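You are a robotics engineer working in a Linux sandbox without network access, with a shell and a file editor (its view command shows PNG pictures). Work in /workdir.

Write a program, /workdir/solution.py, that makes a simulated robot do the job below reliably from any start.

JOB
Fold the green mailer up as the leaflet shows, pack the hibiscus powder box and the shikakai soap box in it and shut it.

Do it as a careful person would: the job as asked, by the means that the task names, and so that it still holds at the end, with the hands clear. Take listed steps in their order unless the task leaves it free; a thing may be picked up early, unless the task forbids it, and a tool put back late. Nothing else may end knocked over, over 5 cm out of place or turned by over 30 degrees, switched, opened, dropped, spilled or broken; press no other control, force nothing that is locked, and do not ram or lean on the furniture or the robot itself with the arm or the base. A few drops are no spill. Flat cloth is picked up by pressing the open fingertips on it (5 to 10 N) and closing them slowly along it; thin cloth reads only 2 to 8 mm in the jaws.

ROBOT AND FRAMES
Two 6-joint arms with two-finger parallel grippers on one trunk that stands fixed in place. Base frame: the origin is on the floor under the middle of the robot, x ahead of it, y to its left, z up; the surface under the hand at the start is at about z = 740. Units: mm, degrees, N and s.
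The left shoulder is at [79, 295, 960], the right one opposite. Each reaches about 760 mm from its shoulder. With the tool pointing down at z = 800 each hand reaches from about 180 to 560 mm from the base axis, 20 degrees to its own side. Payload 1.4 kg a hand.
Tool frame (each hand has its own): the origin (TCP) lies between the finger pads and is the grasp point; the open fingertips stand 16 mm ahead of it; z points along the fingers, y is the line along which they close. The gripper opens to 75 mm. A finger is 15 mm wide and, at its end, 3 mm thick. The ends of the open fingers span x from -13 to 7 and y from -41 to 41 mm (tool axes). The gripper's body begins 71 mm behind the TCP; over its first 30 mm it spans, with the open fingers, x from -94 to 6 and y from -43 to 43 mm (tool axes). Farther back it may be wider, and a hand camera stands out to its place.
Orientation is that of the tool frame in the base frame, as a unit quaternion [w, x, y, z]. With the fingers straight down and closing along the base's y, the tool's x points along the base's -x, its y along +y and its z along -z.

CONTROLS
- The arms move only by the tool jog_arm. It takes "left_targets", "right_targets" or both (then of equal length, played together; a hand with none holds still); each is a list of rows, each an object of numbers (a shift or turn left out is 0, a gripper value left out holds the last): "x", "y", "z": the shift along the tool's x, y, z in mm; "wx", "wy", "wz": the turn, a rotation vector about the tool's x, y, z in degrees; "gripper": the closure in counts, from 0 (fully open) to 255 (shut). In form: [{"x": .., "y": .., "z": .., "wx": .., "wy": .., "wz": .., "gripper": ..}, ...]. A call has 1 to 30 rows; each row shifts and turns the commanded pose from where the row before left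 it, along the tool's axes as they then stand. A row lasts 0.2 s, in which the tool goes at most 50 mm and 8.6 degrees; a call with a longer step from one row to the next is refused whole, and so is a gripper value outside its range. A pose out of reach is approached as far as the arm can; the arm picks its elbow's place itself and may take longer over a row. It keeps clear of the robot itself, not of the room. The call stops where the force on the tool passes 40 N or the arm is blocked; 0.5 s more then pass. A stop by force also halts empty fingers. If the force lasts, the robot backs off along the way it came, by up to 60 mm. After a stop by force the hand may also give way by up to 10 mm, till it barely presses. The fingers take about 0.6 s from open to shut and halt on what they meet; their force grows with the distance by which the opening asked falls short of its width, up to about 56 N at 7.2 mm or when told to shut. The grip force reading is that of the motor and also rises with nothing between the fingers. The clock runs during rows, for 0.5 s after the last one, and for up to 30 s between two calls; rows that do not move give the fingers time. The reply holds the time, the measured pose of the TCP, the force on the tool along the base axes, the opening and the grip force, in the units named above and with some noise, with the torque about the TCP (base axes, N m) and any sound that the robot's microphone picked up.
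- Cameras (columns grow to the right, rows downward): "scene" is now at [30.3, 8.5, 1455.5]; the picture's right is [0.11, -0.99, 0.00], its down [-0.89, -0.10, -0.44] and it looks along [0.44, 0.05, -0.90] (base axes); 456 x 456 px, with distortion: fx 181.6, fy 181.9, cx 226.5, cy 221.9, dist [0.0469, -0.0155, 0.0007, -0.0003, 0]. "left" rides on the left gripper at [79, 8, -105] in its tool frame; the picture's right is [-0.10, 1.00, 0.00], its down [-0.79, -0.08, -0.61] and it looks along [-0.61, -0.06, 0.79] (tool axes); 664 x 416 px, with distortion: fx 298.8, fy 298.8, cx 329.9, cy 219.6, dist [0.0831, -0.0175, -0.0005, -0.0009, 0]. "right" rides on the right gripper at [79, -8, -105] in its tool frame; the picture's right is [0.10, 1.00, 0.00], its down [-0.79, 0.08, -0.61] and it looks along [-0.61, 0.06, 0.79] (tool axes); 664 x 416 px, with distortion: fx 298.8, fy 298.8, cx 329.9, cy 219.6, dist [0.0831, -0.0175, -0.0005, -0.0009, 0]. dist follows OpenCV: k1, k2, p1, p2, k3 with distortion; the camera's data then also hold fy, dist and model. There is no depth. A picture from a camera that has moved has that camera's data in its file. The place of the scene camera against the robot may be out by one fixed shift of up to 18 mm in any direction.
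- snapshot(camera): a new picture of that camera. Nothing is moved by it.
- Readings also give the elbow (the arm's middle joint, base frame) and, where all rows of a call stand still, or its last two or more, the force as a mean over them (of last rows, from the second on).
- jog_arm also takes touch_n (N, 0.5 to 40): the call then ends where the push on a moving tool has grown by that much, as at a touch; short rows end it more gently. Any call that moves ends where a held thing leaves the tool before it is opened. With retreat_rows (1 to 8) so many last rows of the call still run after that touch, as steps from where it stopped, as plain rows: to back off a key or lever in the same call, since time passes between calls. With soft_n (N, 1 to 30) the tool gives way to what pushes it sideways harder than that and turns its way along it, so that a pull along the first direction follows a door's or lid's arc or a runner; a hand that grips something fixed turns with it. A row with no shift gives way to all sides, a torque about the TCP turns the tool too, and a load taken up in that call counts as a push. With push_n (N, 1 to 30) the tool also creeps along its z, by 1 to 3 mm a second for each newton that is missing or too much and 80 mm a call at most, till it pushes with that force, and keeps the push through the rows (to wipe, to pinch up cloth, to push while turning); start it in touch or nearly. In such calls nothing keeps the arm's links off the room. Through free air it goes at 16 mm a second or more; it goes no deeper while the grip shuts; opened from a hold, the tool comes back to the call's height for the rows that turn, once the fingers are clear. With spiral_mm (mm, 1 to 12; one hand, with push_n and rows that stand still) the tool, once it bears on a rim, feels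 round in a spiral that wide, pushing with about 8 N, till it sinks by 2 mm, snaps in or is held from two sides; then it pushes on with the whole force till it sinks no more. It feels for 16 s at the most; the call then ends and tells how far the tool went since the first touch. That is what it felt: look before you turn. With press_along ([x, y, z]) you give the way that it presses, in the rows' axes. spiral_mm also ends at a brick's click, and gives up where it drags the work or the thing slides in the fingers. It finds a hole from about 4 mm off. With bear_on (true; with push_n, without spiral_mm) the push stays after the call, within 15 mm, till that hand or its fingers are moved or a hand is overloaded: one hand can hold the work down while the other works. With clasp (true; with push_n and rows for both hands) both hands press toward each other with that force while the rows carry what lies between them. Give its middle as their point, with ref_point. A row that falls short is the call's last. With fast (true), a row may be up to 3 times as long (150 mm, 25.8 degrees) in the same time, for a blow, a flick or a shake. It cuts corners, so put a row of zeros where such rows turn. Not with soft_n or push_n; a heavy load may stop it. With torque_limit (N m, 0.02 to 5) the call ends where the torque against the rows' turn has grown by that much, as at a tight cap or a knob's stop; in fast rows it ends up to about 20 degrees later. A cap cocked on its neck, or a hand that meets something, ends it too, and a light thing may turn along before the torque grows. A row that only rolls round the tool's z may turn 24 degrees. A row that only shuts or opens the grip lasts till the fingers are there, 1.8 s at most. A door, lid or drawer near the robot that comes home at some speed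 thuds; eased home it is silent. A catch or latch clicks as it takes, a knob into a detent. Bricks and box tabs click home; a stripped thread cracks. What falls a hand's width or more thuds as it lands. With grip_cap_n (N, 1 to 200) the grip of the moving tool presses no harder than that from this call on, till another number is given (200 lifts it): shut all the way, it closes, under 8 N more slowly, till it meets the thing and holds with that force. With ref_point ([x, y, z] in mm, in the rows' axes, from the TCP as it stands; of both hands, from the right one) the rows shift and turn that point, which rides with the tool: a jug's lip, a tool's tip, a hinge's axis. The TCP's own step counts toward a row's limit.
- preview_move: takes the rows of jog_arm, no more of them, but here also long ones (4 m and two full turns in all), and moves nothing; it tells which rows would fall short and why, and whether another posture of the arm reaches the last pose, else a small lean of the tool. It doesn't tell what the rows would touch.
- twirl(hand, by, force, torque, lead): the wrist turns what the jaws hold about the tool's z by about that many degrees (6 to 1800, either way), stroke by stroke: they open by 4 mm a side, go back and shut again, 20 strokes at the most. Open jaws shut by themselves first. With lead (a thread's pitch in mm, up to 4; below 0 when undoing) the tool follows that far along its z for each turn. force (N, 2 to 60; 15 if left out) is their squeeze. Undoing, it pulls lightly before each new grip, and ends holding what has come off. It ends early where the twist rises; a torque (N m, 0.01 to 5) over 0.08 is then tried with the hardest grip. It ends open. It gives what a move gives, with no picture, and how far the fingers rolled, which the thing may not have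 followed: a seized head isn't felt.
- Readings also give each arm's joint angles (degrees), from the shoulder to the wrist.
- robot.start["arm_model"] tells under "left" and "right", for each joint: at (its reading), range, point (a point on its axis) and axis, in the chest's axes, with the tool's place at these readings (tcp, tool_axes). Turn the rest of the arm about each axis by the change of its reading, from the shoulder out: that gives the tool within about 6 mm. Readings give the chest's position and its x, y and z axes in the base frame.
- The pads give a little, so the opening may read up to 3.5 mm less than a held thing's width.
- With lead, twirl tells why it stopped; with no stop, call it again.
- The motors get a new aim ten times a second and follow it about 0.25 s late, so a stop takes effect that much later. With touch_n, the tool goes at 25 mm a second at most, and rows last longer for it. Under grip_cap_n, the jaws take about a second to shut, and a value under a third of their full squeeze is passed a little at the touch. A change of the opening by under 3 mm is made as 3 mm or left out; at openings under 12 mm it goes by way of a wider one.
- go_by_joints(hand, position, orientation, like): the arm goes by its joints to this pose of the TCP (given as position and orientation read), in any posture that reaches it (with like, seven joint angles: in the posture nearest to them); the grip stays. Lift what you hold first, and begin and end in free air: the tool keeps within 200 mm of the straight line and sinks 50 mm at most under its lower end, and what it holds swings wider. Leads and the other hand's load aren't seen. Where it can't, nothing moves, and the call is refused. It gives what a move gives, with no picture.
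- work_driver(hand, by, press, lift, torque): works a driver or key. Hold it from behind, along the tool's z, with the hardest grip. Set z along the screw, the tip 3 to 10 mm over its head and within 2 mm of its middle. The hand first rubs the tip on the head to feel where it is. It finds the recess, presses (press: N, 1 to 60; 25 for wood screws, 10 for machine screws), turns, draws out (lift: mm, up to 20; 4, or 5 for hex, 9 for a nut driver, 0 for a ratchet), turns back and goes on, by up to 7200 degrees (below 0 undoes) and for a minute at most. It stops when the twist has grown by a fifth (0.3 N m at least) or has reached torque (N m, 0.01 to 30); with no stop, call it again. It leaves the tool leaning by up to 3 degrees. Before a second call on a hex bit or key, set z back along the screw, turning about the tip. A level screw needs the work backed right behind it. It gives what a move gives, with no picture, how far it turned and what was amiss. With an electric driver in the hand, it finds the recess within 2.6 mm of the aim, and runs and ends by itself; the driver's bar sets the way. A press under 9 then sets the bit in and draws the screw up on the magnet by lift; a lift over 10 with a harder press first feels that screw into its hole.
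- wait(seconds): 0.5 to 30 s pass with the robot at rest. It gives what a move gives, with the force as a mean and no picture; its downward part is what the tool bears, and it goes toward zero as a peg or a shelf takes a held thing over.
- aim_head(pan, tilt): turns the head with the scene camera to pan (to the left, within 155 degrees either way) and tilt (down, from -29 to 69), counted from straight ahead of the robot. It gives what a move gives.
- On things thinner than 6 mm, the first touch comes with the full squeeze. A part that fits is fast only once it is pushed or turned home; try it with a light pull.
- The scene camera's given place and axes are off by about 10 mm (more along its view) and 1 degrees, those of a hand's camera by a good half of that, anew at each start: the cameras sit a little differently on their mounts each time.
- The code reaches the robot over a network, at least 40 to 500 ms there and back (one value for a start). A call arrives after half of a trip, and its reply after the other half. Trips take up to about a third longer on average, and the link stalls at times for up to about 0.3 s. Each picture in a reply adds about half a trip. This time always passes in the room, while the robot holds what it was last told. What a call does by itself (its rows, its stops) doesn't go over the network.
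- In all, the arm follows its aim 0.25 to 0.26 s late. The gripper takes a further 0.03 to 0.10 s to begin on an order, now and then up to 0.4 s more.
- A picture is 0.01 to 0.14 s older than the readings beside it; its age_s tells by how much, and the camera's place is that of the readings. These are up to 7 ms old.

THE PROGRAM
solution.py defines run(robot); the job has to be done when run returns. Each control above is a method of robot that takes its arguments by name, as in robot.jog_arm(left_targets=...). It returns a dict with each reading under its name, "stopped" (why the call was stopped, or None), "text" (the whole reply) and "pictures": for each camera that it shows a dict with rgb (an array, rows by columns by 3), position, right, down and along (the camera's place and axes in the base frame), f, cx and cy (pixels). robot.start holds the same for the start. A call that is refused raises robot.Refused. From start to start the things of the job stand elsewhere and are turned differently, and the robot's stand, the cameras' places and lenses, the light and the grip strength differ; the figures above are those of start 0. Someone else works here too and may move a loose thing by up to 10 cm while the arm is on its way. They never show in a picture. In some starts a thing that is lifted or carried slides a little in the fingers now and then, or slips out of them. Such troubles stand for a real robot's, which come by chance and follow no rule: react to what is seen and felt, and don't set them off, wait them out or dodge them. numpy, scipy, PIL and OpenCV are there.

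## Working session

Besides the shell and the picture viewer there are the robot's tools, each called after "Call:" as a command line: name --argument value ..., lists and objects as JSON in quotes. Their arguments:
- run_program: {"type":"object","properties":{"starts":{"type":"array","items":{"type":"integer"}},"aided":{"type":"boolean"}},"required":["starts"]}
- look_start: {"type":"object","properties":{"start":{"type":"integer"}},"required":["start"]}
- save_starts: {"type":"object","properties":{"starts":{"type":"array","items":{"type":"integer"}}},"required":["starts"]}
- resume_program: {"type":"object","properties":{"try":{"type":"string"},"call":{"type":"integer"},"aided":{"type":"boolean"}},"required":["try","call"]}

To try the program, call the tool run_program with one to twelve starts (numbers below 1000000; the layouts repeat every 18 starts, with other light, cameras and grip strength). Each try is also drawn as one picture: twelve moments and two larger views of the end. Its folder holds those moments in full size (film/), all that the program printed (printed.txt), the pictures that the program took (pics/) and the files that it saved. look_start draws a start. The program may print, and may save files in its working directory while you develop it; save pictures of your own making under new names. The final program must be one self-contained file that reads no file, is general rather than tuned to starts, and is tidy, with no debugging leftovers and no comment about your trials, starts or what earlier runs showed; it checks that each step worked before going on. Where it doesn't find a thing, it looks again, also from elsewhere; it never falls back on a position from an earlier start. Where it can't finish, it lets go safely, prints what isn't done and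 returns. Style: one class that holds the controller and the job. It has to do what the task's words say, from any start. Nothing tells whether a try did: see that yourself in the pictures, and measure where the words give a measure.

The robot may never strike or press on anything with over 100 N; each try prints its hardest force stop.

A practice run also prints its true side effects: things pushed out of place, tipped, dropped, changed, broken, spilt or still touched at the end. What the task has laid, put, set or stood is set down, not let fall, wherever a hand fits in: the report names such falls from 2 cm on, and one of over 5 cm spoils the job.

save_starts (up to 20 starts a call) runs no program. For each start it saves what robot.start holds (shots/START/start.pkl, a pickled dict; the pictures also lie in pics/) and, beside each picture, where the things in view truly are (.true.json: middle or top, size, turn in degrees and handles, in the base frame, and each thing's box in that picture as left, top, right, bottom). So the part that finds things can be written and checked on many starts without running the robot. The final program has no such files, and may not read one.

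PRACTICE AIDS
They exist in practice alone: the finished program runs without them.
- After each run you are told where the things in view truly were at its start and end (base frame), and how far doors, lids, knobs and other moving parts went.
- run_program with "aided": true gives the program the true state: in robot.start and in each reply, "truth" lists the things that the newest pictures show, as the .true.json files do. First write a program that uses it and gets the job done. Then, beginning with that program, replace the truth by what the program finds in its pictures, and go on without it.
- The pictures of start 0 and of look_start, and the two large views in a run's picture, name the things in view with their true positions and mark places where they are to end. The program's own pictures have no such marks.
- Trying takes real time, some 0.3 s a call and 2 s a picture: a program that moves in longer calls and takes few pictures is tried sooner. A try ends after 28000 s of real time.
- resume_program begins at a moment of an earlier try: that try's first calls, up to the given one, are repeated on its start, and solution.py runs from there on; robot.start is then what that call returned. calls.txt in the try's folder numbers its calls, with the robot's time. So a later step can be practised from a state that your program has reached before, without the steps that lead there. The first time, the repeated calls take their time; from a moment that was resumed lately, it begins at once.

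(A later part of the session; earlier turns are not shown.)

```bash
cd /workdir; cat src/c_control.py
```

```text
# ---------------------------------------------------------------------------------- control

# A waypoint in the mailer's frame: the tool's point (tool frame) is to be at place and to put force
# and torque (N mm) on what it touches; opening sets the jaws; folds is how the card then stands.
Way = namedtuple('Way', 'place tool force point opening torque folds',
                 defaults=(np.zeros(3), TIP, None, np.zeros(3), {}))
# What a rehearsal notes of a waypoint.
Moment = namedtuple('Moment', 'hand tcp tool opening place angles')
Stage = namedtuple('Stage', 'title done action variants')

REST = {hand: inverse(hand, np.array([235, 295.0 * side, 1005]), DOWN)[0] for hand, side in SIDE.items()}
TALLEST_THING = TABLE + 280
POSE_STEP = np.array([20, 20, 7.5])
POSES = np.mgrid[220:621:20, -340:261:20, -180:180:7.5].transpose(1, 2, 3, 0)


class Setback(Exception):
    """A step did not go as it should."""


def at_poses(field, poses):
    """Interpolates a field that is given on POSES."""
    index = (poses - POSES[0, 0, 0]) / POSE_STEP
    index[..., :2] = np.clip(index[..., :2], 0, np.array(field.shape[:2]) - 1)
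    return map_coordinates(field, np.moveaxis(index, -1, 0), order=1, mode='grid-wrap')


def blend(a, b, share):
    return a @ from_vector(share * to_vector(a.T @ b))


class MailerJob:
    """Drives the robot through the job.

    Steps are written for the mailer's right side, with the right hand as the worker and the left
    as the helper; flip = -1 mirrors them. While script is a list they are only rehearsed into it.
    """

    def __init__(self, robot):
        self.robot, self.reading = robot, robot.start
        self.random = np.random.default_rng(0)
        self.errors = {hand: ERROR_MEAN for hand in SIDE}
        self.aim = {hand: self.measured(hand) for hand in SIDE}
        self.bias = {hand: np.zeros(3) for hand in SIDE}
        self.jaws = {hand: FULL_OPENING for hand in SIDE}
        self.goal = {}
        self.holding = set()
        self.load = {hand: None for hand in SIDE}
        self.clicks = 0
        self.flip, self.script = 1, None
        self.pose, self.angles = None, {name: 0.0 for name in FOLDS}
        self.locked = set()
        self.boxes, self.packed = {}, set()
        self.room, self.scene_camera, self.later_zones = None, None, {}

    # ------------------------------------------------------------------------ readings, frames

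    def call(self, control, **arguments):
        try:
            self.reading = getattr(self.robot, control)(**arguments)
        except self.robot.Refused as refusal:
            raise Setback(f'{control} was refused: {refusal}') from None
        self.clicks += sum(line.count('click') for line in self.reading['text'].splitlines()
                           if line.startswith('heard'))
        if self.reading['stopped']:
            self.aim = {hand: self.measured(hand) for hand in SIDE}
            raise Setback(self.reading['stopped'])

    def measured(self, hand):
        w, x, y, z = self.reading[hand + '_orientation']
        return np.array(self.reading[hand + '_position'], float), Rotation.from_quat([x, y, z, w]).as_matrix()

    def joints(self, hand):
        return inverse(hand, *self.measured(hand))[0]

    def opening(self, hand, rehearsed):
        return self.reading[hand + '_opening'] if self.script is None else rehearsed

    def require(self, condition, trouble):
        if self.script is None and not condition:
            raise Setback(trouble)

    @property
    def worker(self):
        return 'right' if self.flip > 0 else 'left'

    @property
    def helper(self):
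        return OTHER[self.worker]

    def mirrored(self, angles):
        """Folds as the steps see them, and back."""
        swap = {'R': 'L', 'L': 'R'} if self.flip < 0 else {}
        return {name[:-1] + swap.get(name[-1], name[-1]): angle for name, angle in angles.items()}

    def fold(self, name):
        return self.mirrored(self.angles)[name]

    def expect(self, folds):
        self.angles = {**self.angles, **self.mirrored(folds)}

    def unmirrored(self, way):
        """A waypoint's TCP, orientation, working point, force and torque in the mailer's own frame."""
        across = np.array([self.flip, 1, 1])
        tool = way.tool * across[:, None] * [1, self.flip, 1]
        return ((way.place - way.tool @ way.point) * across, tool, way.place * across,
                way.force * across, way.torque * across * self.flip)

    def from_base(self, place, tool):
        """A place and an orientation of the base frame as the steps see them."""
        yaw, centre = on_table(self.pose)
        across = np.array([self.flip, 1, 1])
        return (place - centre) @ yaw * across, yaw.T @ tool * across[:, None] * [1, self.flip, 1]

    def reached(self, hand):
        """Where the working point of the hand's last waypoint really is."""
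        if self.script is not None:
            return self.goal[hand].place
        tcp, tool = self.from_base(*true_pose(hand, self.errors[hand], self.joints(hand)))
        return tcp + tool @ self.goal[hand].point

    # --------------------------------------------------------------------------------- moving

    def joints_for(self, hand, way):
        """The joint command for a waypoint. The joints are springs, so a force is a deflection."""
        tcp, tool, place, force, torque = self.unmirrored(way)
        yaw, centre = on_table(self.pose)
        q, margin = readings_for(hand, self.errors[hand], centre + yaw @ tcp, yaw @ tool)
        self.require(margin > -4, 'a pose is out of reach')
        chain = forward(hand, q)
        load = joint_torques(chain, chain.tcp + yaw @ (place - tcp), yaw @ force, yaw @ torque)
        return np.clip(q + np.degrees(load / STIFFNESS), LIMITS[:, 0] + 1, LIMITS[:, 1] - 1)

    def note(self, hand, way):
        self.goal[hand] = way
        self.expect(way.folds)
        if way.opening is not None:
            self.jaws[hand] = float(np.clip(way.opening, 0, FULL_OPENING))
        if self.script is not None:
            tcp, tool, place = self.unmirrored(way)[:3]
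            self.script.append(Moment(hand, tcp, tool, self.jaws[hand], place, self.angles))

    def play(self, hand, rows, cap=None):
        """Sends rows of (TCP, orientation, opening or None), given as the readings would be."""
        options = {} if cap is None else {'grip_cap_n': cap}
        for first in range(0, len(rows), 30):
            targets = []
            for tcp, tool, opening in rows[first:first + 30]:
                last_tcp, last_tool = self.aim[hand]
                step = np.r_[(tcp - last_tcp) @ last_tool, to_vector(last_tool.T @ tool)]
                targets.append(dict(zip(('x', 'y', 'z', 'wx', 'wy', 'wz'), step.tolist())))
                if opening is not None:
                    targets[-1]['gripper'] = round(255 * (1 - opening / FULL_OPENING))
                self.aim[hand] = tcp, tool
            self.call('jog_arm', **{hand + '_targets': targets}, **options)

    def rows_to(self, hand, start, way, step, turn):
        chain = forward(hand, self.joints_for(hand, way))
        shift = chain.tcp + self.bias[hand] - start[0]
        count = max(1, int(np.ceil(max(norm(shift) / step, norm(to_vector(start[1].T @ chain.tool)) / turn))))
        opening = None if way.opening is None else self.jaws[hand]
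        return [(start[0] + shift * share, blend(start[1], chain.tool, share), opening)
                for share in np.arange(1, count + 1) / count]

    def move(self, hand, *ways, step=30, turn=8, cap=None):
        """Straight through waypoints, at most step (mm) and turn (degrees) a row."""
        rows = []
        for way in ways:
            self.note(hand, way)
            if self.script is None:
                rows += self.rows_to(hand, rows[-1] if rows else self.aim[hand], way, step, turn)
        self.play(hand, rows, cap)

    def grip(self, hand, opening, rows=3, cap=200):
        self.move(hand, *[self.goal[hand]._replace(opening=opening)] * rows, cap=cap)

    def settle(self, hand, tolerance=0.8, tries=3):
        """In free air: takes out what friction and weight leave between command and hand."""
        for _ in range(tries):
            miss = self.goal[hand].place - self.reached(hand)
            if norm(miss) < tolerance:
                break
            self.require(norm(miss) < 35, 'the hand is held up by something')
            self.bias[hand] = self.bias[hand] + 0.9 * spin(Z, self.pose[2]) @ (miss * [self.flip, 1, 1])
            self.move(hand, self.goal[hand])

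    def dwell(self, seconds):
        if self.script is None:
            self.call('wait', seconds=seconds)

    def balls(self, hand, q, opening):
        tcp, tool = true_pose(hand, self.errors[hand], q)
        return arm_balls(forward(hand, q)._replace(tcp=tcp, tool=tool), opening)

    def room_gap(self, balls, radii):
        things = np.hypot(np.maximum(on_map(self.room.things, balls), 0), np.maximum(balls[..., 2] - TALLEST_THING, 0))
        return (np.minimum(things, on_map(self.room.bounds, balls)) - radii).min(-1)

    def box_cuboids(self, without=None):
        return [(spin(Z, pose[2]), np.r_[pose[:2], TABLE + BOXES[name][2] / 2], BOXES[name] / 2)
                for name, pose in self.boxes.items() if name != without and name not in self.packed]

    def clearance(self, hand, q, opening, without=None, table=True):
        """The room that an arm and its load have at joint readings q (one a row)."""
        balls, radii = self.balls(hand, q, opening), RADII
        if self.load[hand] is not None:
            tcp, tool = true_pose(hand, self.errors[hand], q)
            balls = np.concatenate([balls, tcp[:, None] + self.load[hand] @ np.swapaxes(tool, 1, 2)], 1)
            radii = np.r_[RADII, np.full(len(self.load[hand]), 10)]
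        solids = panel_cuboids(placed_frames(self.pose, self.angles)) + self.box_cuboids(without)
        other = self.balls(OTHER[hand], self.joints(OTHER[hand]), self.jaws[OTHER[hand]])
        gap = np.minimum(cuboid_gap(balls, solids), cuboid_gap(balls, [TRUNK_PLATE]) + 10)
        gap = np.minimum(gap, (cdist(balls.reshape(-1, 3), other) - RADII).min(1).reshape(gap.shape) - 5)
        if table:
            gap = np.minimum(gap, balls[..., 2] - TABLE)
        return np.minimum((gap - radii).min(1), self.room_gap(balls, radii))

    def detours(self, hand, ends):
        """Postures to fly by: the ends drawn back, raised and set upright, and some high ones."""
        tcps, tools = [], []
        for q in ends:
            chain = forward(hand, q)
            upright = np.degrees(np.arccos(np.clip(-chain.tool[2, 2], -1, 1))) * unit(np.cross(chain.tool[:, 2], -Z))
            inward = unit((ARM_BASE[hand] - chain.tcp) * [1, 1, 0])
            for back, up, near, share in ((45, 0, 0, 0), (100, 0, 0, 0), (0, 50, 0, 0), (0, 120, 0, 0),
                                          (40, 70, 0, 0.3), (0, 130, 50, 0.5), (0, 60, 70, 0),
                                          (0, 200, 30, 0.5), (0, 200, 110, 0.8)):
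                tcps.append(chain.tcp - back * chain.tool[:, 2] + up * Z + near * inward)
                tools.append(from_vector(share * upright) @ chain.tool)
        q, margin = inverse(hand, np.array(tcps), np.array(tools))
        spread = self.random.uniform([-20, -10, 70, 20, 60, -100], [60, 45, 130, 80, 120, 100], (24, 6))
        return np.r_[q[margin > 2], spread, [REST[hand]]]

    def route(self, hand, start, end, opening):
        """Joint readings along a path that keeps clear of everything, and the room at each."""
        nodes = np.r_[[start, end], self.detours(hand, (start, end))]
        gaps = self.clearance(hand, nodes, opening)
        keep = (gaps > min(15, *gaps[:2])) | (np.arange(len(nodes)) < 2)
        nodes, gaps = nodes[keep], gaps[keep]
        balls = self.balls(hand, nodes, opening)[:, ::3]
        length = np.maximum(norm(balls[:, None] - balls).max(-1), 2 * abs(nodes[:, None] - nodes).max(-1))
        cost, legs = length + 40, {}
        while True:
            before, path = dijkstra(cost, indices=0, return_predecessors=True)[1], [1]
            while path[0] != 0:
                path.insert(0, before[path[0]])
            unseen = [leg for leg in zip(path, path[1:]) if leg not in legs]
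            if not unseen:
                break
            for a, b in unseen:
                q = np.linspace(nodes[a], nodes[b], int(length[a, b] / 14) + 2)[1:]
                gap = self.clearance(hand, q, opening)
                away = norm(self.balls(hand, q, opening)[:, None, ::3] - balls[:2]).max(-1)
                wanted = np.minimum(32, (gaps[:2] - 3 + 0.25 * away).min(1))
                legs[a, b] = q, gap
                cost[a, b] += np.sum(np.square(np.maximum(wanted - gap, 0)) + 500 * (gap < min(3, *gaps[:2]) - 3))
        legs = [legs[leg] for leg in zip(path, path[1:])]
        self.require(min(gap.min() for _, gap in legs) > min(3, *gaps[:2]) - 6, 'there is no free way for the arm')
        return legs

    def travel(self, hand, end, opening=None):
        """Flies to a posture, the slower the less room there is."""
        other = OTHER[hand]
        between = cdist(self.balls(hand, end, FULL_OPENING), self.balls(other, self.joints(other), FULL_OPENING))
        if other not in self.holding and (between - RADII - RADII[:, None]).min() < 40:
            self.rest(other)
        start = inverse(hand, *self.aim[hand])[0]
        width = max(self.reading[hand + '_opening'], opening or 0)
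        rows, last = [], self.aim[hand]
        for postures, gaps in self.route(hand, start, end, width):
            fine = np.linspace(start, postures[-1], 4 * len(postures) + 1)[1:]
            chain, start = forward(hand, fine), postures[-1]
            for i, (tcp, tool, gap) in enumerate(zip(chain.tcp, chain.tool, np.repeat(gaps, 4))):
                pace = np.clip(gap / 50, 0.4, 1)
                if i == len(fine) - 1 or norm(tcp - last[0]) > 40 * pace or norm(to_vector(last[1].T @ tool)) > 6.3 * pace + 0.4:
                    rows.append((tcp, tool, None))
                    last = tcp, tool
            if gaps[-1] < 60:
                rows.append(rows[-1])
        if opening is not None:
            rows[len(rows) // 3] = rows[len(rows) // 3][:2] + (opening,)
            self.jaws[hand] = opening
        self.bias[hand] = np.zeros(3)
        self.play(hand, rows, cap=200 if self.load[hand] is None else None)

    def fly(self, hand, way):
        self.note(hand, way)
        if self.script is None:
            self.travel(hand, self.joints_for(hand, way), None if way.opening is None else self.jaws[hand])

    def rest(self, *hands):
        for hand in hands:
            if self.script is not None:
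                self.script.append(Moment(hand, *[None] * 5))
            elif abs(inverse(hand, *self.aim[hand])[0] - REST[hand]).max() > 1:
                self.travel(hand, REST[hand], 0)

    def approach(self, hand, hover, *near):
        """Flies to hover, makes sure that the mailer is still there, and comes to rest nearer by."""
        self.fly(hand, hover)
        if self.script is None and not self.holding:
            self.require(not self.mailer_moved(), 'the mailer was moved')
        self.move(hand, *near)
        self.settle(hand)

    def pinch(self, hand, way, cap=200):
        self.move(hand, way._replace(opening=0), way, way, way, step=6, cap=cap)
        self.check_card(hand)

    def check_card(self, hand):
        self.require(1.0 < self.opening(hand, CARD) < 12, 'the card is not in the jaws')

    def withdraw(self, hand):
        """Lets go of whatever the hand has and draws it out, along its fingers if it can."""
        q = self.joints(hand)
        self.holding.discard(hand)
        tcp, tool = self.measured(hand)
        opening = self.reading[hand + '_opening']
        if self.load[hand] is None and self.clearance(hand, q[None], opening)[0] > 15:
            return
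        self.load[hand] = None
        self.jaws[hand] = min(max(opening + 12, 30), FULL_OPENING) if opening > 1 else 0
        rows = [(self.aim[hand][0] + (tcp - self.aim[hand][0]) * share, blend(self.aim[hand][1], tool, share), None)
                for share in (0.25, 0.5, 0.75, 1)] + [(tcp, tool, self.jaws[hand])] * 3
        directions = unit([-tool[:, 2], Z * 0.4 - tool[:, 2], Z - tool[:, 2], Z])
        postures, margin = inverse(hand, tcp + 60 * directions, np.array([tool] * 4))
        merit = np.minimum(self.clearance(hand, postures, self.jaws[hand]), 25) + 5 * np.minimum(margin, 0)
        direction = directions[np.argmax(merit - 3 * np.arange(4))]
        self.play(hand, rows + [(tcp + direction * d, tool, None) for d in range(10, 61, 10)], cap=200)

    def recover(self):
        """Brings both hands clear and gives the arms a known command again."""
        for action in (self.withdraw, self.rest, self.anchor):
            for hand in sorted(SIDE, key=lambda hand: hand in self.holding):
                for _ in range(3):
                    try:
                        action(hand)
                        break
                    except Setback:
                        continue

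    def anchor(self, hand):
        if abs(self.joints(hand) - REST[hand]).max() < 20:
            chain = forward(hand, REST[hand])
            self.call('go_by_joints', hand=hand, position=chain.tcp.tolist(),
                      orientation=np.roll(Rotation.from_matrix(chain.tool).as_quat(), 1).tolist())
            self.aim[hand] = chain.tcp, chain.tool
```

```bash
cd /workdir; cat src/b_vision.py
```

```text
# ----------------------------------------------------------------------------------- vision

# A picture without distortion. red and yellow are log(R/G) and log(G/B) less those of the table's
# wood, which makes them independent of light and colour cast; hidden marks the robot's own parts.
View = namedtuple('View', 'axes place focal centre red yellow hidden')
Edges = namedtuple('Edges', 'panel point normal pixel expected')
Fit = namedtuple('Fit', 'share pose angles views edges')
GREEN_BELOW = -0.42
BOXES = {'hibiscus powder box': np.array([90, 52, 19.0]), 'shikakai soap box': np.array([78, 48, 19.0])}


def make_view(picture, axes, place, arms):
    """arms: the ball centres of each arm as it stood when the picture was taken."""
    focal, centre = np.array([picture['f'], picture['fy']]), np.array([picture['cx'], picture['cy']])
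    matrix = np.array([[focal[0], 0, centre[0]], [0, focal[1], centre[1]], [0, 0, 1]])
    height, width = picture['rgb'].shape[:2]
    maps = cv2.initUndistortRectifyMap(matrix, np.array(picture['dist'], float), None, matrix,
                                       (width, height), cv2.CV_32FC1)
    image = cv2.remap(picture['rgb'], *maps, cv2.INTER_CUBIC, borderMode=cv2.BORDER_REPLICATE)
    image = cv2.GaussianBlur(image.astype(np.float32), (0, 0), 0.6) + 4
    red, yellow = np.log(image[..., 0] / image[..., 1]), np.log(image[..., 1] / image[..., 2])
    wood = np.array([0.23, 0.35])
    for width_of_cluster in (0.12, 0.06):
        near = (abs(red - wood[0]) < width_of_cluster) & (abs(yellow - wood[1]) < width_of_cluster)
        if near.sum() > 1000:
            wood = np.array([np.median(red[near]), np.median(yellow[near])])
    hidden = np.uint8((maps[0] < 1) | (maps[0] > width - 2) | (maps[1] < 1) | (maps[1] > height - 2))
    view = View(axes, place, focal, centre, red - float(wood[0]), yellow - float(wood[1]), hidden)
    for balls in arms:
        draw_arm(view, balls)
    return view


def draw_arm(view, balls):
    """Marks what an arm hides: its parts are the hulls of runs of its balls."""
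    depth = (balls - view.place) @ view.axes[:, 2]
    ring = np.stack(cos_sin(np.arange(0, 360, 30)), -1)
    radii = view.focal[0] * (RADII + 3) / np.maximum(depth, 1)
    rims = project(view, balls)[:, None] + ring * radii[:, None, None]
    for first, last in ((0, 6), (6, 10), (10, 16), (16, 19), (19, 23), (24, 37), (37, 50)):
        ahead = rims[first:last][depth[first:last] > RADII[first:last] + 15]
        if len(ahead):
            cv2.fillConvexPoly(view.hidden, cv2.convexHull(np.int32(ahead.reshape(-1, 2))), 1)


def project(view, points):
    local = (points - view.place) @ view.axes
    return local[..., :2] / np.maximum(local[..., 2:], 1) * view.focal + view.centre


def sight_lines(view, pixels):
    flat = (pixels - view.centre) / view.focal
    return np.concatenate([flat, np.ones_like(flat[..., :1])], -1) @ view.axes.T


def at_pixels(image, pixels, outside):
    """The nearest pixels' values."""
    u, v = np.moveaxis(np.round(pixels).astype(int), -1, 0)
    inside = (u >= 0) & (u < image.shape[1]) & (v >= 0) & (v < image.shape[0])
    return np.where(inside, image[v * inside, u * inside], outside)


def is_green(view):
    return (view.red < GREEN_BELOW) & (view.yellow > -0.2)


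def is_wood(view):
    return (abs(view.red) < 0.08) & (abs(view.yellow) < 0.11)


def is_box(view, name):
    pink = view.yellow < -0.3
    return (view.red > 0.075) & (pink if name.startswith('hibiscus') else view.yellow > -0.08)


def first_panel(origin, directions, frames):
    """Number of the first panel that each line of sight meets, or -1."""
    nearest, number = np.full(directions.shape[:-1], np.inf), np.full(directions.shape[:-1], -1)
    for index, (rotation, shift) in enumerate(frames.values()):
        start, along = (origin - shift) @ rotation, directions @ rotation
        reach = (np.sign(start[2]) * CARD / 2 - start[2]) / (along[..., 2] + 1e-9)
        hit = (reach > 0) & (reach < nearest) & (panel_at(start + reach[..., None] * along) == index)
        nearest, number = np.where(hit, reach, nearest), np.where(hit, index, number)
    return number


def search_pose(views, pose, angles, reach, turn):
    """The pose near a guess at which the mailer covers most green and least wood."""
    points = face_points(angles)
    scores = [(1.0 * is_green(view) - 0.7 * is_wood(view)) * (view.hidden == 0) for view in views]
    for step in (20, 7, 2.5):
        shifts = np.arange(-(reach // step), reach // step + 1) * step
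        turns = np.arange(-(turn * 2.5 // step), turn * 2.5 // step + 1) * step / 2.5
        poses = pose + np.stack(np.meshgrid(shifts, shifts, turns), -1).reshape(-1, 3)
        total = np.zeros(len(poses))
        for view, score in zip(views, scores):
            blur = 0.3 * step * view.focal[0] / norm(view.place - on_table(pose)[1])
            score = cv2.GaussianBlur(score, (0, 0), max(blur, 0.5))
            for part in np.array_split(np.arange(len(poses)), len(poses) // 2000 + 1):
                yaw, centre = on_table(poses[part])
                pixels = project(view, points @ np.swapaxes(yaw, 1, 2) + centre[:, None])
                total[part] += at_pixels(score, pixels, 0).sum(1)
        pose, reach, turn = poses[np.argmax(total)], 1.3 * step, 0.52 * step
    return pose


def find_edges(view, frames, reach, chosen=slice(None)):
    """Looks for the mailer's edges within reach (pixels) of where the frames put them.

    Against the room an edge is a step from green; against more card only a cut edge shows, as a
    brown line. Gives those found, and how many were expected and how many of them lie on wood.
    """
    panel, place, outward = EDGE_PANEL[chosen], EDGE_PLACE[chosen], EDGE_NORMAL[chosen]
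    rotations, origins = stacked(frames, panel)
    middle, outward, face = turned(rotations, place) + origins, turned(rotations, outward), rotations[..., 2]
    facing = ((view.place - middle) * face).sum(-1)
    rim = middle + face * np.sign(facing)[:, None] * CARD / 2
    pixel = project(view, rim)
    normal = unit(project(view, rim + np.cross(outward, face)) - pixel) @ [[0, -1], [1, 0]]
    normal *= np.sign(((project(view, rim + outward) - pixel) * normal).sum(-1))[:, None]
    cut_width = ((project(view, 2 * middle - rim) - pixel) * normal).sum(-1)
    probes = pixel + normal * np.array([-2.5 + 0 * facing, np.maximum(cut_width, 0) + 3])[..., None]
    inside, outside = first_panel(view.place, sight_lines(view, probes), frames)
    line = (outside >= 0) & EDGE_CUT[chosen] & (cut_width > 0.7)
    usable = ((inside == panel) & ((outside < 0) | line) & ((rim - view.place) @ view.axes[:, 2] > 60)
              & (at_pixels(view.hidden, probes, 1).sum(0) == 0))
    panel, place, pixel, normal, line, cut_width, facing, inner = (
        a[usable] for a in (panel, place, pixel, normal, line, cut_width, facing, probes[0]))
    pixel = pixel + normal * (line * cut_width / 2)[:, None]
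    offsets = np.arange(-reach - 4, reach + 4.1, 0.5)
    path = pixel[:, None] + normal[:, None] * offsets[:, None]
    red = map_coordinates(view.red, [path[..., 1], path[..., 0]], order=1, mode='nearest')
    before, here, after = red[:, 2:-14], red[:, 8:-8], red[:, 14:-2]
    step = (np.minimum(after, -0.1) - before) * (before < GREEN_BELOW - 0.06) * (after > GREEN_BELOW + 0.06)
    ridge = (here - np.maximum(red[:, :-16], red[:, 16:])) * (red[:, :-16] < GREEN_BELOW)
    sharp = red[:, 10:-6] - red[:, 6:-10]
    strength = np.where(line[:, None], ridge, np.where(step > 0.2, sharp, 0))
    best = np.argmax(strength * (1 - 0.4 * abs(offsets[8:-8]) / reach), 1)
    rows = np.arange(len(best))
    window = red[rows[:, None], best[:, None] + np.arange(4, 13)]
    low, high = window.min(1, keepdims=True), window.max(1, keepdims=True)
    level = (window - low) / (high - low + 1e-6)
    fine = np.where(line, (level**2 @ np.arange(-2, 2.1, 0.5)) / ((level**2).sum(1) + 1e-6),
                    0.5 * (4.5 - level.sum(1)))
    found = pixel + normal * (offsets[best + 8] + fine)[:, None]
    seen = (strength[rows, best] > 0.09) & (at_pixels(view.hidden, found + 3 * normal, 1) == 0)
    point = place + Z * (~line * np.sign(facing) * CARD / 2)[:, None]
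    on_wood = np.sum(at_pixels(view.red, inner, -1) > -0.1)
    return Edges(panel[seen], point[seen], normal[seen], found[seen], (len(seen), on_wood))


def edge_errors(view, frames, edges):
    rotations, origins = stacked(frames, edges.panel)
    return ((project(view, turned(rotations, edges.point) + origins) - edges.pixel) * edges.normal).sum(-1)


def nudged(view, error):
    """The view with its camera shifted and turned a little."""
    return view._replace(place=view.place + error[:3], axes=from_vector(error[3:]) @ view.axes)


def carried_by(name):
    """A panel and all that hang on it."""
    names = [name]
    for other in FOLDS:
        if PANELS[other].parent in names:
            names.append(other)
    return names


def scan_fold(views, pose, angles, name, candidates):
    """The angle of one fold that explains the pictures best; it is kept unless clearly beaten."""
    chosen = np.isin(EDGE_PANEL, [list(PANELS).index(n) for n in carried_by(name)])
    candidates = np.r_[angles[name], candidates]
    scores = np.zeros(len(candidates))
    for i, angle in enumerate(candidates):
        frames = placed_frames(pose, {**angles, name: angle})
        for view in views:
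            edges = find_edges(view, frames, 3, chosen)
            expected, on_wood = edges.expected
            support = np.exp(-np.square(edge_errors(view, frames, edges) / 2.5)).sum()
            scores[i] += support - 0.3 * expected - 0.7 * on_wood
    return candidates[np.argmax(scores - 0.08 * abs(candidates - angles[name]))]


def fit_mailer(views, doubts, pose, angles, spreads, reaches=(9, 5, 3, 2)):
    """Fits pose and folds to the edges in several views.

    doubts: how far each camera may be off (mm, degrees); spreads: how far each free fold may be.
    The fit's share is the part of the expected edges that was found.
    """
    free = list(spreads)
    scale = np.r_[15, 15, 6, list(spreads.values()), np.repeat(doubts, 3)]
    first_view = 3 + len(free)

    def state(x):
        x = x * scale
        folds = {**angles, **{name: angles[name] + change for name, change in zip(free, x[3:])}}
        return pose + x[:3], folds, [nudged(v, e) for v, e in zip(views, x[first_view:].reshape(-1, 6))]

    def errors(x):
        where, folds, cameras = state(x)
        frames = placed_frames(where, folds)
        return np.concatenate([edge_errors(v, frames, e) for v, e in zip(cameras, edges)])

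    x = np.zeros(len(scale))
    for reach in reaches:
        where, folds, cameras = state(x)
        edges = [find_edges(view, placed_frames(where, folds), reach) for view in cameras]
        error = errors(x)
        slope = np.stack([(errors(x + 0.02 * e) - error) / 0.02 for e in np.eye(len(x))], -1)
        change = np.zeros(len(x))
        for tolerance in np.geomspace(reach, max(0.7, reach / 4), 5):
            weight = 0.7 / (1 + np.square((error + slope @ change) / tolerance))**2
            weight /= max(1, tolerance**2)
            change = -np.linalg.solve(slope.T @ (slope * weight[:, None]) + np.eye(len(x)),
                                      slope.T @ (weight * error) + x)
        x = x + change
    where, folds, cameras = state(x)
    frames = placed_frames(where, folds)
    close = [abs(edge_errors(view, frames, e)) < 1.5 for view, e in zip(cameras, edges)]
    edges = [Edges(*(a[keep] for a in e[:4]), e.expected) for e, keep in zip(edges, close)]
    share = sum(len(e.panel) for e in edges) / (sum(e.expected[0] for e in edges) + 10)
    return Fit(share, where, folds, cameras, edges)


FINGER_END = np.array([5.5, 38.6, 16.0])


def find_fingertips(view, hand):
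    """The open fingertips that a hand's camera sees against the green card: (tool point, pixel)."""
    camera, tips = view._replace(axes=CAMERA_AXES[hand], place=CAMERA_PLACE[hand]), []
    for side in (1, -1):
        end, root = project(camera, np.array([FINGER_END, [-8, 43, -30]]) * [1, side, 1])
        corner = np.int32(end) - [70, 45]
        red = cv2.resize(view.red[corner[1]:corner[1] + 150, corner[0]:corner[0] + 140], None, fx=4, fy=4)
        u, v = np.clip(np.int32(root - corner) * 4, 25, [534, 574])
        grey = np.median(red[v - 24:v + 25, u - 24:u + 25])
        finger = np.uint8((red > (grey - 0.64) / 2) & (red < grey / 2))
        finger = cv2.morphologyEx(finger, cv2.MORPH_OPEN, cv2.getStructuringElement(cv2.MORPH_ELLIPSE, (15, 15)))
        labels = cv2.connectedComponents(finger)[1]
        cells = np.argwhere(labels == labels[v, u])[:, ::-1]
        along = unit(end - root)
        height = cells @ along
        top = cells[height > height.max() - 8].mean(0)
        top += along * (height.max() - top @ along)
        around = np.int32(top + 28 * np.array([along @ spin(Z, a)[:2, :2] for a in range(-90, 91, 15)]))
        if (labels[v, u] and 110 < np.sum(height > height.max() - 60) / 16 < 260
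                and np.all(at_pixels(red, around, 0) < GREEN_BELOW - 0.08)):
            tips.append((FINGER_END * [1, side, 1], (top - 1.5) / 4 + corner))
    return tips


def box_corners(name, pose):
    yaw, centre = on_table(pose)
    signs = np.array([(x, y, z) for x in (-0.5, 0.5) for y in (-0.5, 0.5) for z in (0, 1)])
    return (signs * BOXES[name]) @ yaw.T + centre


def find_box(view, name, allowed):
    """A box's pose from the hull of its colour, and the hull's misfit in mm; None if not in sight.

    allowed tells of points on the table whether the box can be there.
    """
    mask = cv2.morphologyEx(np.uint8(is_box(view, name)), cv2.MORPH_CLOSE, np.ones((3, 3)))
    mask = cv2.morphologyEx(mask, cv2.MORPH_OPEN, np.ones((2, 2)) if view.focal[0] < 250 else np.ones((3, 3)))
    directions = np.stack(cos_sin(np.arange(0, 360, 6)))
    fits = []
    for contour in cv2.findContours(mask, cv2.RETR_EXTERNAL, cv2.CHAIN_APPROX_NONE)[0]:
        pixels = contour[:, 0].astype(float)
        ray = sight_lines(view, pixels.mean(0))
        depth = (TABLE + 10 - view.place[2]) / min(ray[2], -0.05)
        middle, size = view.place + depth * ray, depth / view.focal[0]
        if not 1500 < cv2.contourArea(cv2.convexHull(contour)) * size**2 < 16000 or not allowed(middle):
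            continue
        extent = (pixels @ directions).max(0)

        def misfit(x):
            return ((project(view, box_corners(name, x[:3])) @ directions).max(0) + x[3] - extent) * size

        fit = min((least_squares(misfit, np.r_[middle[:2], yaw, 0], loss='soft_l1', max_nfev=15,
                                 bounds=([-np.inf] * 3 + [-1.5], [np.inf] * 3 + [0.7]))
                   for yaw in (0, 60, 120)), key=lambda result: result.cost)
        fits.append((np.sqrt(np.mean(fit.fun**2)), *fit.x[:3]))
    return (np.array(min(fits)[1:]), min(fits)[0]) if fits else None


def solve_arm_errors(errors, pose, sightings, fingertips):
    """Both arms' errors and the flat blank's pose, from its edges and the fingertips in pictures.

    sightings: (hand, joint readings, view, edges); fingertips: (hand, view, tool point, pixel).
    Also gives each sighting's median misfit in pixels.
    """
    gravity = [gravity_torques(hand, q) for hand, q, _, _ in sightings]

    def state(x):
        return pose + x[:3] * [20, 20, 3], {hand: ERROR_MEAN + ERROR_SPREAD * part
                                            for hand, part in zip(SIDE, x[3:].reshape(2, -1))}

    def edge_misfits(x):
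        where, arms = state(x)
        frames, misfits = placed_frames(where, {}), []
        for (hand, q, view, edges), torques in zip(sightings, gravity):
            axes, place = camera_pose(hand, arms[hand], q, torques)
            misfits.append(edge_errors(view._replace(axes=axes, place=place), frames, edges))
        return misfits

    def misfits(x):
        mounts = {hand: camera_mount(hand, arm) for hand, arm in state(x)[1].items()}
        tips = [2 * (project(view._replace(axes=mounts[hand][0], place=mounts[hand][1]), point) - pixel)
                for hand, view, point, pixel in fingertips]
        return np.concatenate([x] + tips + [e * np.sqrt(12 / len(e)) for e in edge_misfits(x)])

    start = np.concatenate([np.zeros(3)] + [(errors[hand] - ERROR_MEAN) / ERROR_SPREAD for hand in SIDE])
    x = least_squares(misfits, start, loss='soft_l1', f_scale=2, max_nfev=15).x
    return *state(x), [np.median(abs(e)) for e in edge_misfits(x)]


# ------------------------------------------------------------------------------------- room

CELL, MAP_CORNER = 5.0, np.array([-200.0, -900.0])
MAP_POINTS = np.dstack([np.mgrid[-200:1100:CELL, -900:700:CELL].transpose(1, 2, 0), np.full((260, 320), TABLE)])
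# Maps of distances: to whatever stands on the table, to the room's bounds, in from the table's edge.
Room = namedtuple('Room', 'things bounds support')


def on_map(field, points):
    cells = np.clip(np.round((points[..., :2] - MAP_CORNER) / CELL), 0, np.array(field.shape) - 1)
    return field[cells[..., 0].astype(int), cells[..., 1].astype(int)]


def depth_inside(mask):
    """Distance of each cell from the mask's border; negative outside."""
    return CELL * (distance_transform_edt(mask) - distance_transform_edt(~mask))


def hull_of(mask):
    corners = cv2.convexHull(np.int32(np.argwhere(mask)[:, ::-1]))
    return cv2.fillConvexPoly(np.zeros(mask.shape, np.uint8), corners, 1) > 0


def discs(points, radii):
    """A mask on the map with a disc round each point."""
    mask = np.zeros(MAP_POINTS.shape[:2], np.uint8)
    for cell, radius in zip((points[:, :2] - MAP_CORNER) / CELL, np.broadcast_to(radii, len(points))):
        cv2.circle(mask, (round(cell[1]), round(cell[0])), round(radius / CELL), 1, -1)
    return mask > 0


def map_room(scene, close_views, mailer, boxes):
    """Free is the table's top round the mailer where it shows bare, and the air from there to the robot."""
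    def bare(view, farthest):
        colour = is_wood(view) | is_green(view) | (view.red > 0.075)
        near = (norm(MAP_POINTS - view.place) < farthest) & ((MAP_POINTS - view.place) @ view.axes[:, 2] > 50)
        return near & at_pixels(colour & (view.hidden == 0), project(view, MAP_POINTS), False)

    def patch(mask):
        mask = cv2.morphologyEx(np.uint8(mask), cv2.MORPH_CLOSE, np.ones((3, 3))) | known
        labels = cv2.connectedComponents(cv2.morphologyEx(mask, cv2.MORPH_OPEN, np.ones((9, 9))))[1]
        return cv2.morphologyEx(np.uint8(labels == on_map(labels, mailer)), cv2.MORPH_CLOSE, np.ones((9, 9))) > 0

    known = np.uint8(discs(np.array([mailer, *boxes]), 45))
    seen = bare(scene, 2000)
    top = hull_of(patch(seen))
    free = patch(np.any([seen] + [bare(view, 2 * (view.place[2] - TABLE)) for view in close_views], 0))
    robot = np.all(abs(MAP_POINTS[..., :2]) <= TRUNK_PLATE[2][:2], -1)
    bounds = hull_of(top | free | robot)
    before = hull_of(top | robot) & ~top
    open_air = cv2.morphologyEx(np.uint8(free | before), cv2.MORPH_CLOSE, np.ones((7, 7))) > 0
    return Room(depth_inside(open_air), depth_inside(bounds), depth_inside(top))
```

```bash
cd /workdir; cat src/d_looking.py; cat dev/devwrap.py; cat dev/m1.py; cat dev/vt.py
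```

```text
    # -------------------------------------------------------------------------------- looking

    def view(self, camera):
        picture = self.robot.snapshot(camera=camera)['pictures'][camera]
        arms = [self.balls(hand, self.joints(hand), self.reading[hand + '_opening']) for hand in SIDE]
        if camera != 'scene':
            return make_view(picture, *camera_pose(camera, self.errors[camera], self.joints(camera)), arms)
        given = nearest_rotation(np.transpose([picture[k] for k in ('right', 'down', 'along')]))
        return make_view(picture, *(self.scene_camera or (given, np.array(picture['position'], float))), arms)

    def viewpoints(self, hand, points, heights, opening):
        """Free postures from which the hand's camera sees the points.

        Gives the postures, the cameras' axes and places, and the share of the points in sight.
        """
        count, middle = 4000, points.mean(0)
        leans = self.random.uniform([-40, -45, 0], [40, 10, 0], (count, 3))
        tools = from_vector(leans) @ spin(Z, self.random.uniform(-120, 120, count)) @ DOWN
        tcps = self.random.uniform([-260, -260, heights[0]], [160, 260, heights[1]], (count, 3))
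        q, margin = readings_for(hand, self.errors[hand], tcps + np.r_[middle[:2], TABLE], tools)
        q = q[margin > 10]
        axes, places = camera_pose(hand, self.errors[hand], q)
        local = (points - places[:, None]) @ axes
        right, down = np.moveaxis(local[..., :2] / np.maximum(local[..., 2:], 1), -1, 0)
        free = (down < -0.2) | (abs(right) > 0.1 + opening / 250 + 0.8 * (down + 0.2))
        share = np.mean(free & (abs(right) < 0.95) & (down > -0.64) & (down < 0.55) & (local[..., 2] > 130), 1)
        best = np.argsort(-share)[:250]
        best = best[self.clearance(hand, q[best], opening) > 28]
        self.require(len(best) > 0, 'there is no place to look from')
        return q[best], axes[best], places[best], share[best]

    def close_view(self, hand, points, earlier=(), heights=(90, 300)):
        """A picture of the points from near by, and from another side than the earlier views."""
        q, _, places, share = self.viewpoints(hand, points, heights, 0)
        sight = places - points.mean(0)
        merit = share / np.sqrt(norm(sight)) * np.minimum(1, unit(sight)[:, 2] / 0.7)
        for view in earlier:
            merit *= np.minimum(1, 0.3 + norm(unit(sight) - unit(view.place - points.mean(0))))
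        merit *= 1 - 0.001 * abs(q - self.joints(hand)).max(1)
        self.travel(hand, q[np.argmax(merit)], 0)
        return self.view(hand)

    def card_points(self):
        yaw, centre = on_table(self.pose)
        return np.r_[face_points(self.angles)[::6], panel_corners(self.angles)[::2]] @ yaw.T + centre

    def roughly(self, scene, reach=120, turn=40):
        """The mailer's pose as the scene camera shows it."""
        pose = search_pose([scene], self.pose, self.angles, reach, turn)
        return fit_mailer([scene], [(0.1, 0.01)], pose, self.angles, {}, (3, 2, 2))

    def mailer_moved(self):
        scene = self.view('scene')
        stayed = fit_mailer([scene], [(0.1, 0.01)], self.pose, self.angles, {}, (2, 2))
        found = self.roughly(scene)
        shift = norm((found.pose - self.pose) * [1, 1, 2.5])
        return shift > 15 and found.share > stayed.share + 0.15

    def loose_folds(self):
        return [name for name in FOLDS if not any(name in self.side_folds(side) for side in self.locked)]

    @staticmethod
    def side_folds(side):
        return [name + side for name in ('outer', 'top', 'inner', 'back ear', 'front ear')]

    def read_folds(self, views, pose):
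        """Fits the mailer to the views, trying each fold through its whole range."""
        doubts = [(1, 0.2)] * len(views)

        def fitted(pose, angles, reaches):
            spreads = {name: 4 for name in self.loose_folds() if angles[name] != 0}
            return fit_mailer(views, doubts, pose, angles, spreads, reaches)

        fit = fitted(pose, self.angles, (9, 5, 3))
        angles = dict(fit.angles)
        for name in self.loose_folds():
            angles[name] = scan_fold(fit.views, fit.pose, angles, name, np.arange(-8.0, 125, 4))
        return fitted(fit.pose, angles, (5, 3, 2))

    def look(self, *hands):
        """Measures the mailer's pose and folds with the cameras of free hands."""
        if self.script is not None:
            return
        hands, views = (hands or tuple(SIDE)) * 2, []
        for attempt in range(3):
            for hand in hands[:2]:
                views.append(self.close_view(hand, self.card_points(), views))
            starts = [self.pose, search_pose(views[-2:], self.pose, self.angles, 40, 16)]
            if norm((starts[1] - starts[0]) * [1, 1, 2.5]) < 6:
                starts.pop()
            fit = max((self.read_folds(views[-3:], start) for start in starts), key=lambda fit: fit.share)
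            if fit.share > 0.62 - 0.1 * attempt:
                self.pose, self.angles = fit.pose, fit.angles
                return
            if not self.holding:
                self.rest(*SIDE)
                self.pose = self.roughly(self.view('scene'), 160, 180 if attempt else 60).pose
        raise Setback('the mailer cannot be made out')

    def on_the_table(self, point):
        return self.room is None or on_map(self.room.support, point) > -30

    def spot_boxes(self, scene):
        """Notes the loose boxes that the scene camera shows."""
        for name in sorted(set(BOXES) - self.packed):
            found = find_box(scene, name, self.on_the_table)
            if found and found[1] < 5:
                self.boxes[name] = found[0]

    def locate_box(self, name, hand):
        """Measures a box's pose with a hand's camera, searching for it if it is not where it was."""
        views = []
        for attempt in range(5):
            if attempt or name not in self.boxes:
                self.rest(*SIDE)
                self.boxes.pop(name, None)
                self.spot_boxes(self.view('scene'))
            if name in self.boxes:
                points, heights = box_corners(name, self.boxes[name]), (70, 220)
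            else:
                hand, heights = OTHER[hand], (200, 320)
                points = MAP_POINTS[::8, ::8][self.room.support[::8, ::8] > 0]
                points = points[norm(points - ARM_BASE[hand]) < 700]
            views.append(self.close_view(hand, points, views, heights))
            found = find_box(views[-1], name, self.on_the_table)
            if found and found[1] < 2.5:
                self.boxes[name] = found[0]
                return
        raise Setback(f'the {name} cannot be found')

    def survey(self):
        """Finds the blank, the boxes and the free room from above, with the arms drawn in."""
        for hand in SIDE:
            chain = forward(hand, np.linspace(self.joints(hand), REST[hand], 16))
            self.play(hand, [(tcp, tool, FULL_OPENING) for tcp, tool in zip(chain.tcp, chain.tool)])
        for pan, tilt in ((0, 60), (-30, 55), (30, 55)):
            self.call('aim_head', pan=pan, tilt=tilt)
            scene = self.view('scene')
            self.pose = np.array([390.0, -100, 0])
            fit = self.roughly(scene, 220, 180)
            if fit.share > 0.3:
                self.pose = fit.pose
                self.spot_boxes(scene)
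                self.room = map_room(scene, [], self.pose, self.boxes.values())
                return scene
        raise Setback('the flat mailer is not in sight')

    def sight_blank(self, hand, count, taken):
        """Pictures of the flat blank and the fingertips from postures that differ much."""
        q, axes, places, share = self.viewpoints(hand, self.card_points(), (55, 130), FULL_OPENING)
        tips = CAMERA_AXES[hand].T @ (FINGER_END * [[1, 1, 1], [1, -1, 1]] - CAMERA_PLACE[hand]).T
        sight = np.swapaxes(axes @ tips, 1, 2)
        behind = places[:, None] + sight * (TABLE - places[:, None, 2:]) / np.minimum(sight[..., 2:], -1)
        card = depth_inside(panel_at((MAP_POINTS - on_table(self.pose)[1]) @ spin(Z, self.pose[2])) >= 0)
        on_card = np.mean(on_map(card, behind) > 35, 1)
        weights, chosen = np.array([2, 2, 1, 1, 1, 0.6]), []
        for i in range(count):
            apart = cdist(q * weights, np.array([REST[hand], *taken, *chosen]) * weights).min(1)
            chosen.append(q[np.argmax(apart * np.minimum(share, 0.6)**2 * (1 + on_card * (i % 2) * 2))])
        sightings, fingertips = [], []
        for posture in sorted(chosen, key=lambda posture: posture[5]):
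            self.travel(hand, posture, FULL_OPENING)
            view = self.view(hand)
            pose = search_pose([view], self.pose, {}, 60, 12)
            fit = fit_mailer([view], [(12, 3)], pose, self.angles, {}, (20, 12, 6, 4, 3, 2))
            fingertips += [(hand, view, *tip) for tip in find_fingertips(view, hand)]
            if fit.share > 0.6 and len(fit.edges[0].panel) > 50:
                sightings.append((hand, self.joints(hand), view, fit.edges[0]))
        self.rest(hand)
        return sightings, fingertips

    def calibrate(self):
        """Learns how arms and cameras differ from their readings, with the flat blank as the pattern."""
        sightings, fingertips = [], []
        for _ in range(4):
            scene = self.view('scene')
            before = self.roughly(scene).pose
            for hand in SIDE:
                taken = [q for seen_by, q, _, _ in sightings if seen_by == hand]
                if len(taken) < 6 or sum(tip[0] == hand for tip in fingertips) < 3:
                    more, tips = self.sight_blank(hand, max(8 - len(taken), 4), taken)
                    sightings, fingertips = sightings + more, fingertips + tips
            scene = self.view('scene')
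            after = self.roughly(scene).pose
            if norm((after - before) * [1, 1, 2.5]) > 6:
                self.pose, sightings = after, []
                continue
            for _ in range(2):
                pose, errors, misfits = solve_arm_errors(self.errors, self.pose, sightings, fingertips)
                sightings = [sighting for sighting, misfit in zip(sightings, misfits) if misfit < 1.5]
                if len(sightings) == len(misfits):
                    break
            if all(sum(s[0] == hand for s in sightings) >= 6 and sum(t[0] == hand for t in fingertips) >= 3
                   for hand in SIDE):
                self.pose, self.errors = pose, errors
                self.align_scene(scene, after, sightings)
                return
        raise Setback('the cameras could not be calibrated')

    def align_scene(self, scene, apparent, sightings):
        """Corrects the scene camera so that it agrees with the hands, and maps the room again."""
        for doubt in ((0.1, 0.01), (10, 0.7)):
            fit = fit_mailer([scene], [doubt], apparent, self.angles, {}, (3, 2, 2))
            turn, apparent = spin(Z, self.pose[2] - fit.pose[2]), self.pose
            place = turn @ (fit.views[0].place - on_table(fit.pose)[1]) + on_table(self.pose)[1]
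            scene = scene._replace(axes=turn @ fit.views[0].axes, place=place)
        self.scene_camera = scene.axes, scene.place
        self.spot_boxes(scene)
        views = [view._replace(**dict(zip(('axes', 'place'), camera_pose(hand, self.errors[hand], q))))
                 for hand, q, view, _ in sightings]
        self.room = map_room(scene, views, self.pose, self.boxes.values())


# ======================= development wrapper (not part of the program) =======================
import pickle, time, os, traceback
np.set_printoptions(precision=1, suppress=True, linewidth=220)
TN={'front wall':'front','back wall':'back','lid':'lid','tuck flap':'tuck'}
for _a,_b in (('right','R'),('left','L')):
    TN.update({_a+' outer wall':'outer'+_b,_a+' wall top':'top'+_b,_a+' inner wall':'inner'+_b,_a+' back ear':'back ear'+_b,_a+' front ear':'front ear'+_b,_a+' lid wing':'wing'+_b})
def sh(n): return n.replace('back ear','be').replace('front ear','fe').replace('outer','o').replace('inner','i').replace('top','t').replace('wing','w')
def fm(v,d=0): return ','.join(f'%.{d}f'%a for a in v)
class Spy:
    def __init__(s,robot,job): s.r=robot; s.job=job; s.Refused=robot.Refused; s.start=robot.start
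    def __getattr__(s,name):
        def f(**kw):
            r=getattr(s.r,name)(**kw); j=s.job; j.calls+=1; j.take_truth(r)
            if name=='snapshot': j.last_pic=(kw['camera'],r['pictures'][kw['camera']])
            return r
        return f
class Dev(MailerJob):
    def __init__(s,robot):
        s.calls=0; s.tang={}; s.tpose=None; s.tbox={}; s.shown={}; s.t0=time.time(); s.npic=0
        MailerJob.__init__(s,Spy(robot,s))
    def log(s,*a): open('trace.txt','a').write(' '.join(map(str,(s.calls,*a)))+'\n')
    def take_truth(s,r):
        piv={}
        for t in r.get('truth') or []:
            n=TN.get(t['name'][13:])
            if n: s.tang[n]=t['now']; piv[n]=t['pivot']
            if t['name'].endswith(' box'): s.tbox[t['name']]=np.array([*t['centre'],t['yaw'],t.get('tilt',0)])
            if t['name']=='green mailer': s.tpose=np.array([*t['centre'][:2],t['yaw']]); s.tlift=(t['centre'][2]-741,t['tilt'])
    def off(s):
        if s.tpose is None or s.pose is None: return ''
        d=s.tpose-s.pose; return 'mv'+fm([*(spin(Z,-s.pose[2])@[*d[:2],0])[:2]*[s.flip,1],wrap(d[2])*s.flip],1)+(' lift%.0f,%.0f'%s.tlift if max(s.tlift)>1 else '')
    def play(s,hand,rows,cap=None):
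        try: MailerJob.play(s,hand,rows,cap)
        finally:
            if rows and s.pose is not None:
                ch={n:round(a) for n,a in s.tang.items() if abs(a-s.shown.get(n,0))>1.5}; s.shown.update({n:s.tang[n] for n in ch}); r=s.reading; o=f'{hand[0]} n{len(rows)}'
                if hand in s.goal and norm(s.reached(hand)-s.goal[hand].place)<40: o+=f" g{fm(s.goal[hand].place)} e{fm(s.reached(hand)-s.goal[hand].place)} F{fm(spin(Z,-s.pose[2])@r[hand+'_wrist_force']*[s.flip,1,1])} op{r[hand+'_opening']:.1f}/{r[hand+'_gripper_force']:.0f}"
                else: o+=' fly '+fm(r[hand+'_position'])+' e%.0f'%norm(s.measured(hand)[0]-s.aim[hand][0])
                s.log(o,s.off(),' '.join(f'{sh(n)}={a}' for n,a in s.mirrored(ch).items()),'CLICK'*('heard: click' in r['text']),r['stopped'] or '')
    def view(s,camera):
        v=MailerJob.view(s,camera); os.makedirs('v',exist_ok=True)
        pickle.dump(dict(cam=camera,pic=s.last_pic[1],read={k:a for k,a in s.reading.items() if k!='pictures'},x=s.errors,scene=s.scene_camera,pose=s.pose,angles=s.angles,tpose=s.tpose,tang=dict(s.tang),tbox=dict(s.tbox),locked=set(s.locked)),open(f'v/{s.calls:04d}.pkl','wb')); return v
    def read_folds(s,views,pose):
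        f=MailerJob.read_folds(s,views,pose); s.share=f.share; return f
    def look(s,*hands):
        if s.script is not None: return
        t=time.time(); MailerJob.look(s,*hands)
        s.log('LOOK %.2f %.0fs'%(s.share,time.time()-t),fm(s.pose),s.off(),' '.join(f'{sh(n)}={a:.0f}'+(f'/{s.tang[n]:.0f}' if n in s.tang and abs(s.tang[n]-a)>2 else '') for n,a in s.angles.items() if abs(a)>2 or abs(s.tang.get(n,0))>2))
    def locate_box(s,name,hand):
        MailerJob.locate_box(s,name,hand); s.log('BOX',name[:4],fm(s.boxes[name]),'true',fm(s.tbox.get(name,[])))
    def save(s,name):
        d={k:v for k,v in s.__dict__.items() if k not in('robot','reading','last_pic')}; d['room']=tuple(s.room) if s.room else None; d['goal']={}
        pickle.dump(d,open(f'state_{s.calls}.pkl','wb')); s.log('SAVE',name,'t%.0f real%.0f'%(s.reading['time'],time.time()-s.t0))
    def load_state(s,run,call):
        s.__dict__.update(pickle.load(open(f'/workdir/runs/{run}/state_{call}.pkl','rb'))); s.room=Room(*s.room); s.t0=time.time()
def run(robot):
    s=Dev(robot); s.survey(); s.save('survey'); s.calibrate(); s.save('cal'); s.log('CAL',fm(s.pose),s.off(),*[fm(e,1) for e in s.errors.values()])
    for _ in range(2): s.look()
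    for n in BOXES: s.locate_box(n,'left')
    s.recover(); s.save('end')
"""vision test helpers on old logs"""
import pickle,time,glob,json,sys
for f in ('a_geometry','b_vision'): exec(open(f'/workdir/src/{f}.py').read())
from PIL import Image
np.set_printoptions(precision=1,suppress=True,linewidth=220)
def qR(q): return Rotation.from_quat([q[1],q[2],q[3],q[0]]).as_matrix()
def readq(r,h): return inverse(h,np.array(r[h+'_position'],float),qR(r[h+'_orientation']))[0]
def view_of(p,cam,r,x=None):
    x=x or {h:ERROR_MEAN for h in SIDE}; arms=[]
    for h in SIDE:
        q=readq(r,h); c=forward(h,q); t,R=true_pose(h,x[h],q); arms.append(arm_balls(c._replace(tcp=t,tool=R),r[h+'_opening']))
    if cam=='scene': return make_view(p,nearest_rotation(np.array([p['right'],p['down'],p['along']]).T),np.array(p['position'],float),arms)
    return make_view(p,*camera_pose(cam,x[cam],readq(r,cam)),arms)
def overlay(view,pose,angles,edges=None,sc=1):
    im=np.dstack([np.clip(200+view.red*250,0,255)]*3).astype('u1'); im[view.hidden>0,2]=255; im=cv2.resize(im,None,fx=sc,fy=sc)
    for n,(R,o) in placed_frames(pose,angles).items():
        cv2.polylines(im,[np.int32(((project(view,PANELS[n].outline@R[:,:2].T+o)+.5)*sc-.5)*8)],True,(0,170,0),1,cv2.LINE_AA,3)
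    if edges is not None:
        for u in edges.pixel: cv2.circle(im,tuple(np.int32((u+.5)*sc)),1,(255,0,0),-1)
    return im
def mont(ims,cols):
    h=max(i.shape[0] for i in ims); w=max(i.shape[1] for i in ims); out=np.zeros((h*-(-len(ims)//cols),w*cols,3),'u1')
    for k,i in enumerate(ims): out[k//cols*h:k//cols*h+i.shape[0],k%cols*w:k%cols*w+i.shape[1]]=i
    Image.fromarray(out).save('/workdir/pics/a.png')
def newang(a): return {**{n:0. for n in FOLDS},**{k.replace('bear','back ear').replace('fear','front ear'):float(v) for k,v in a.items()}}
```

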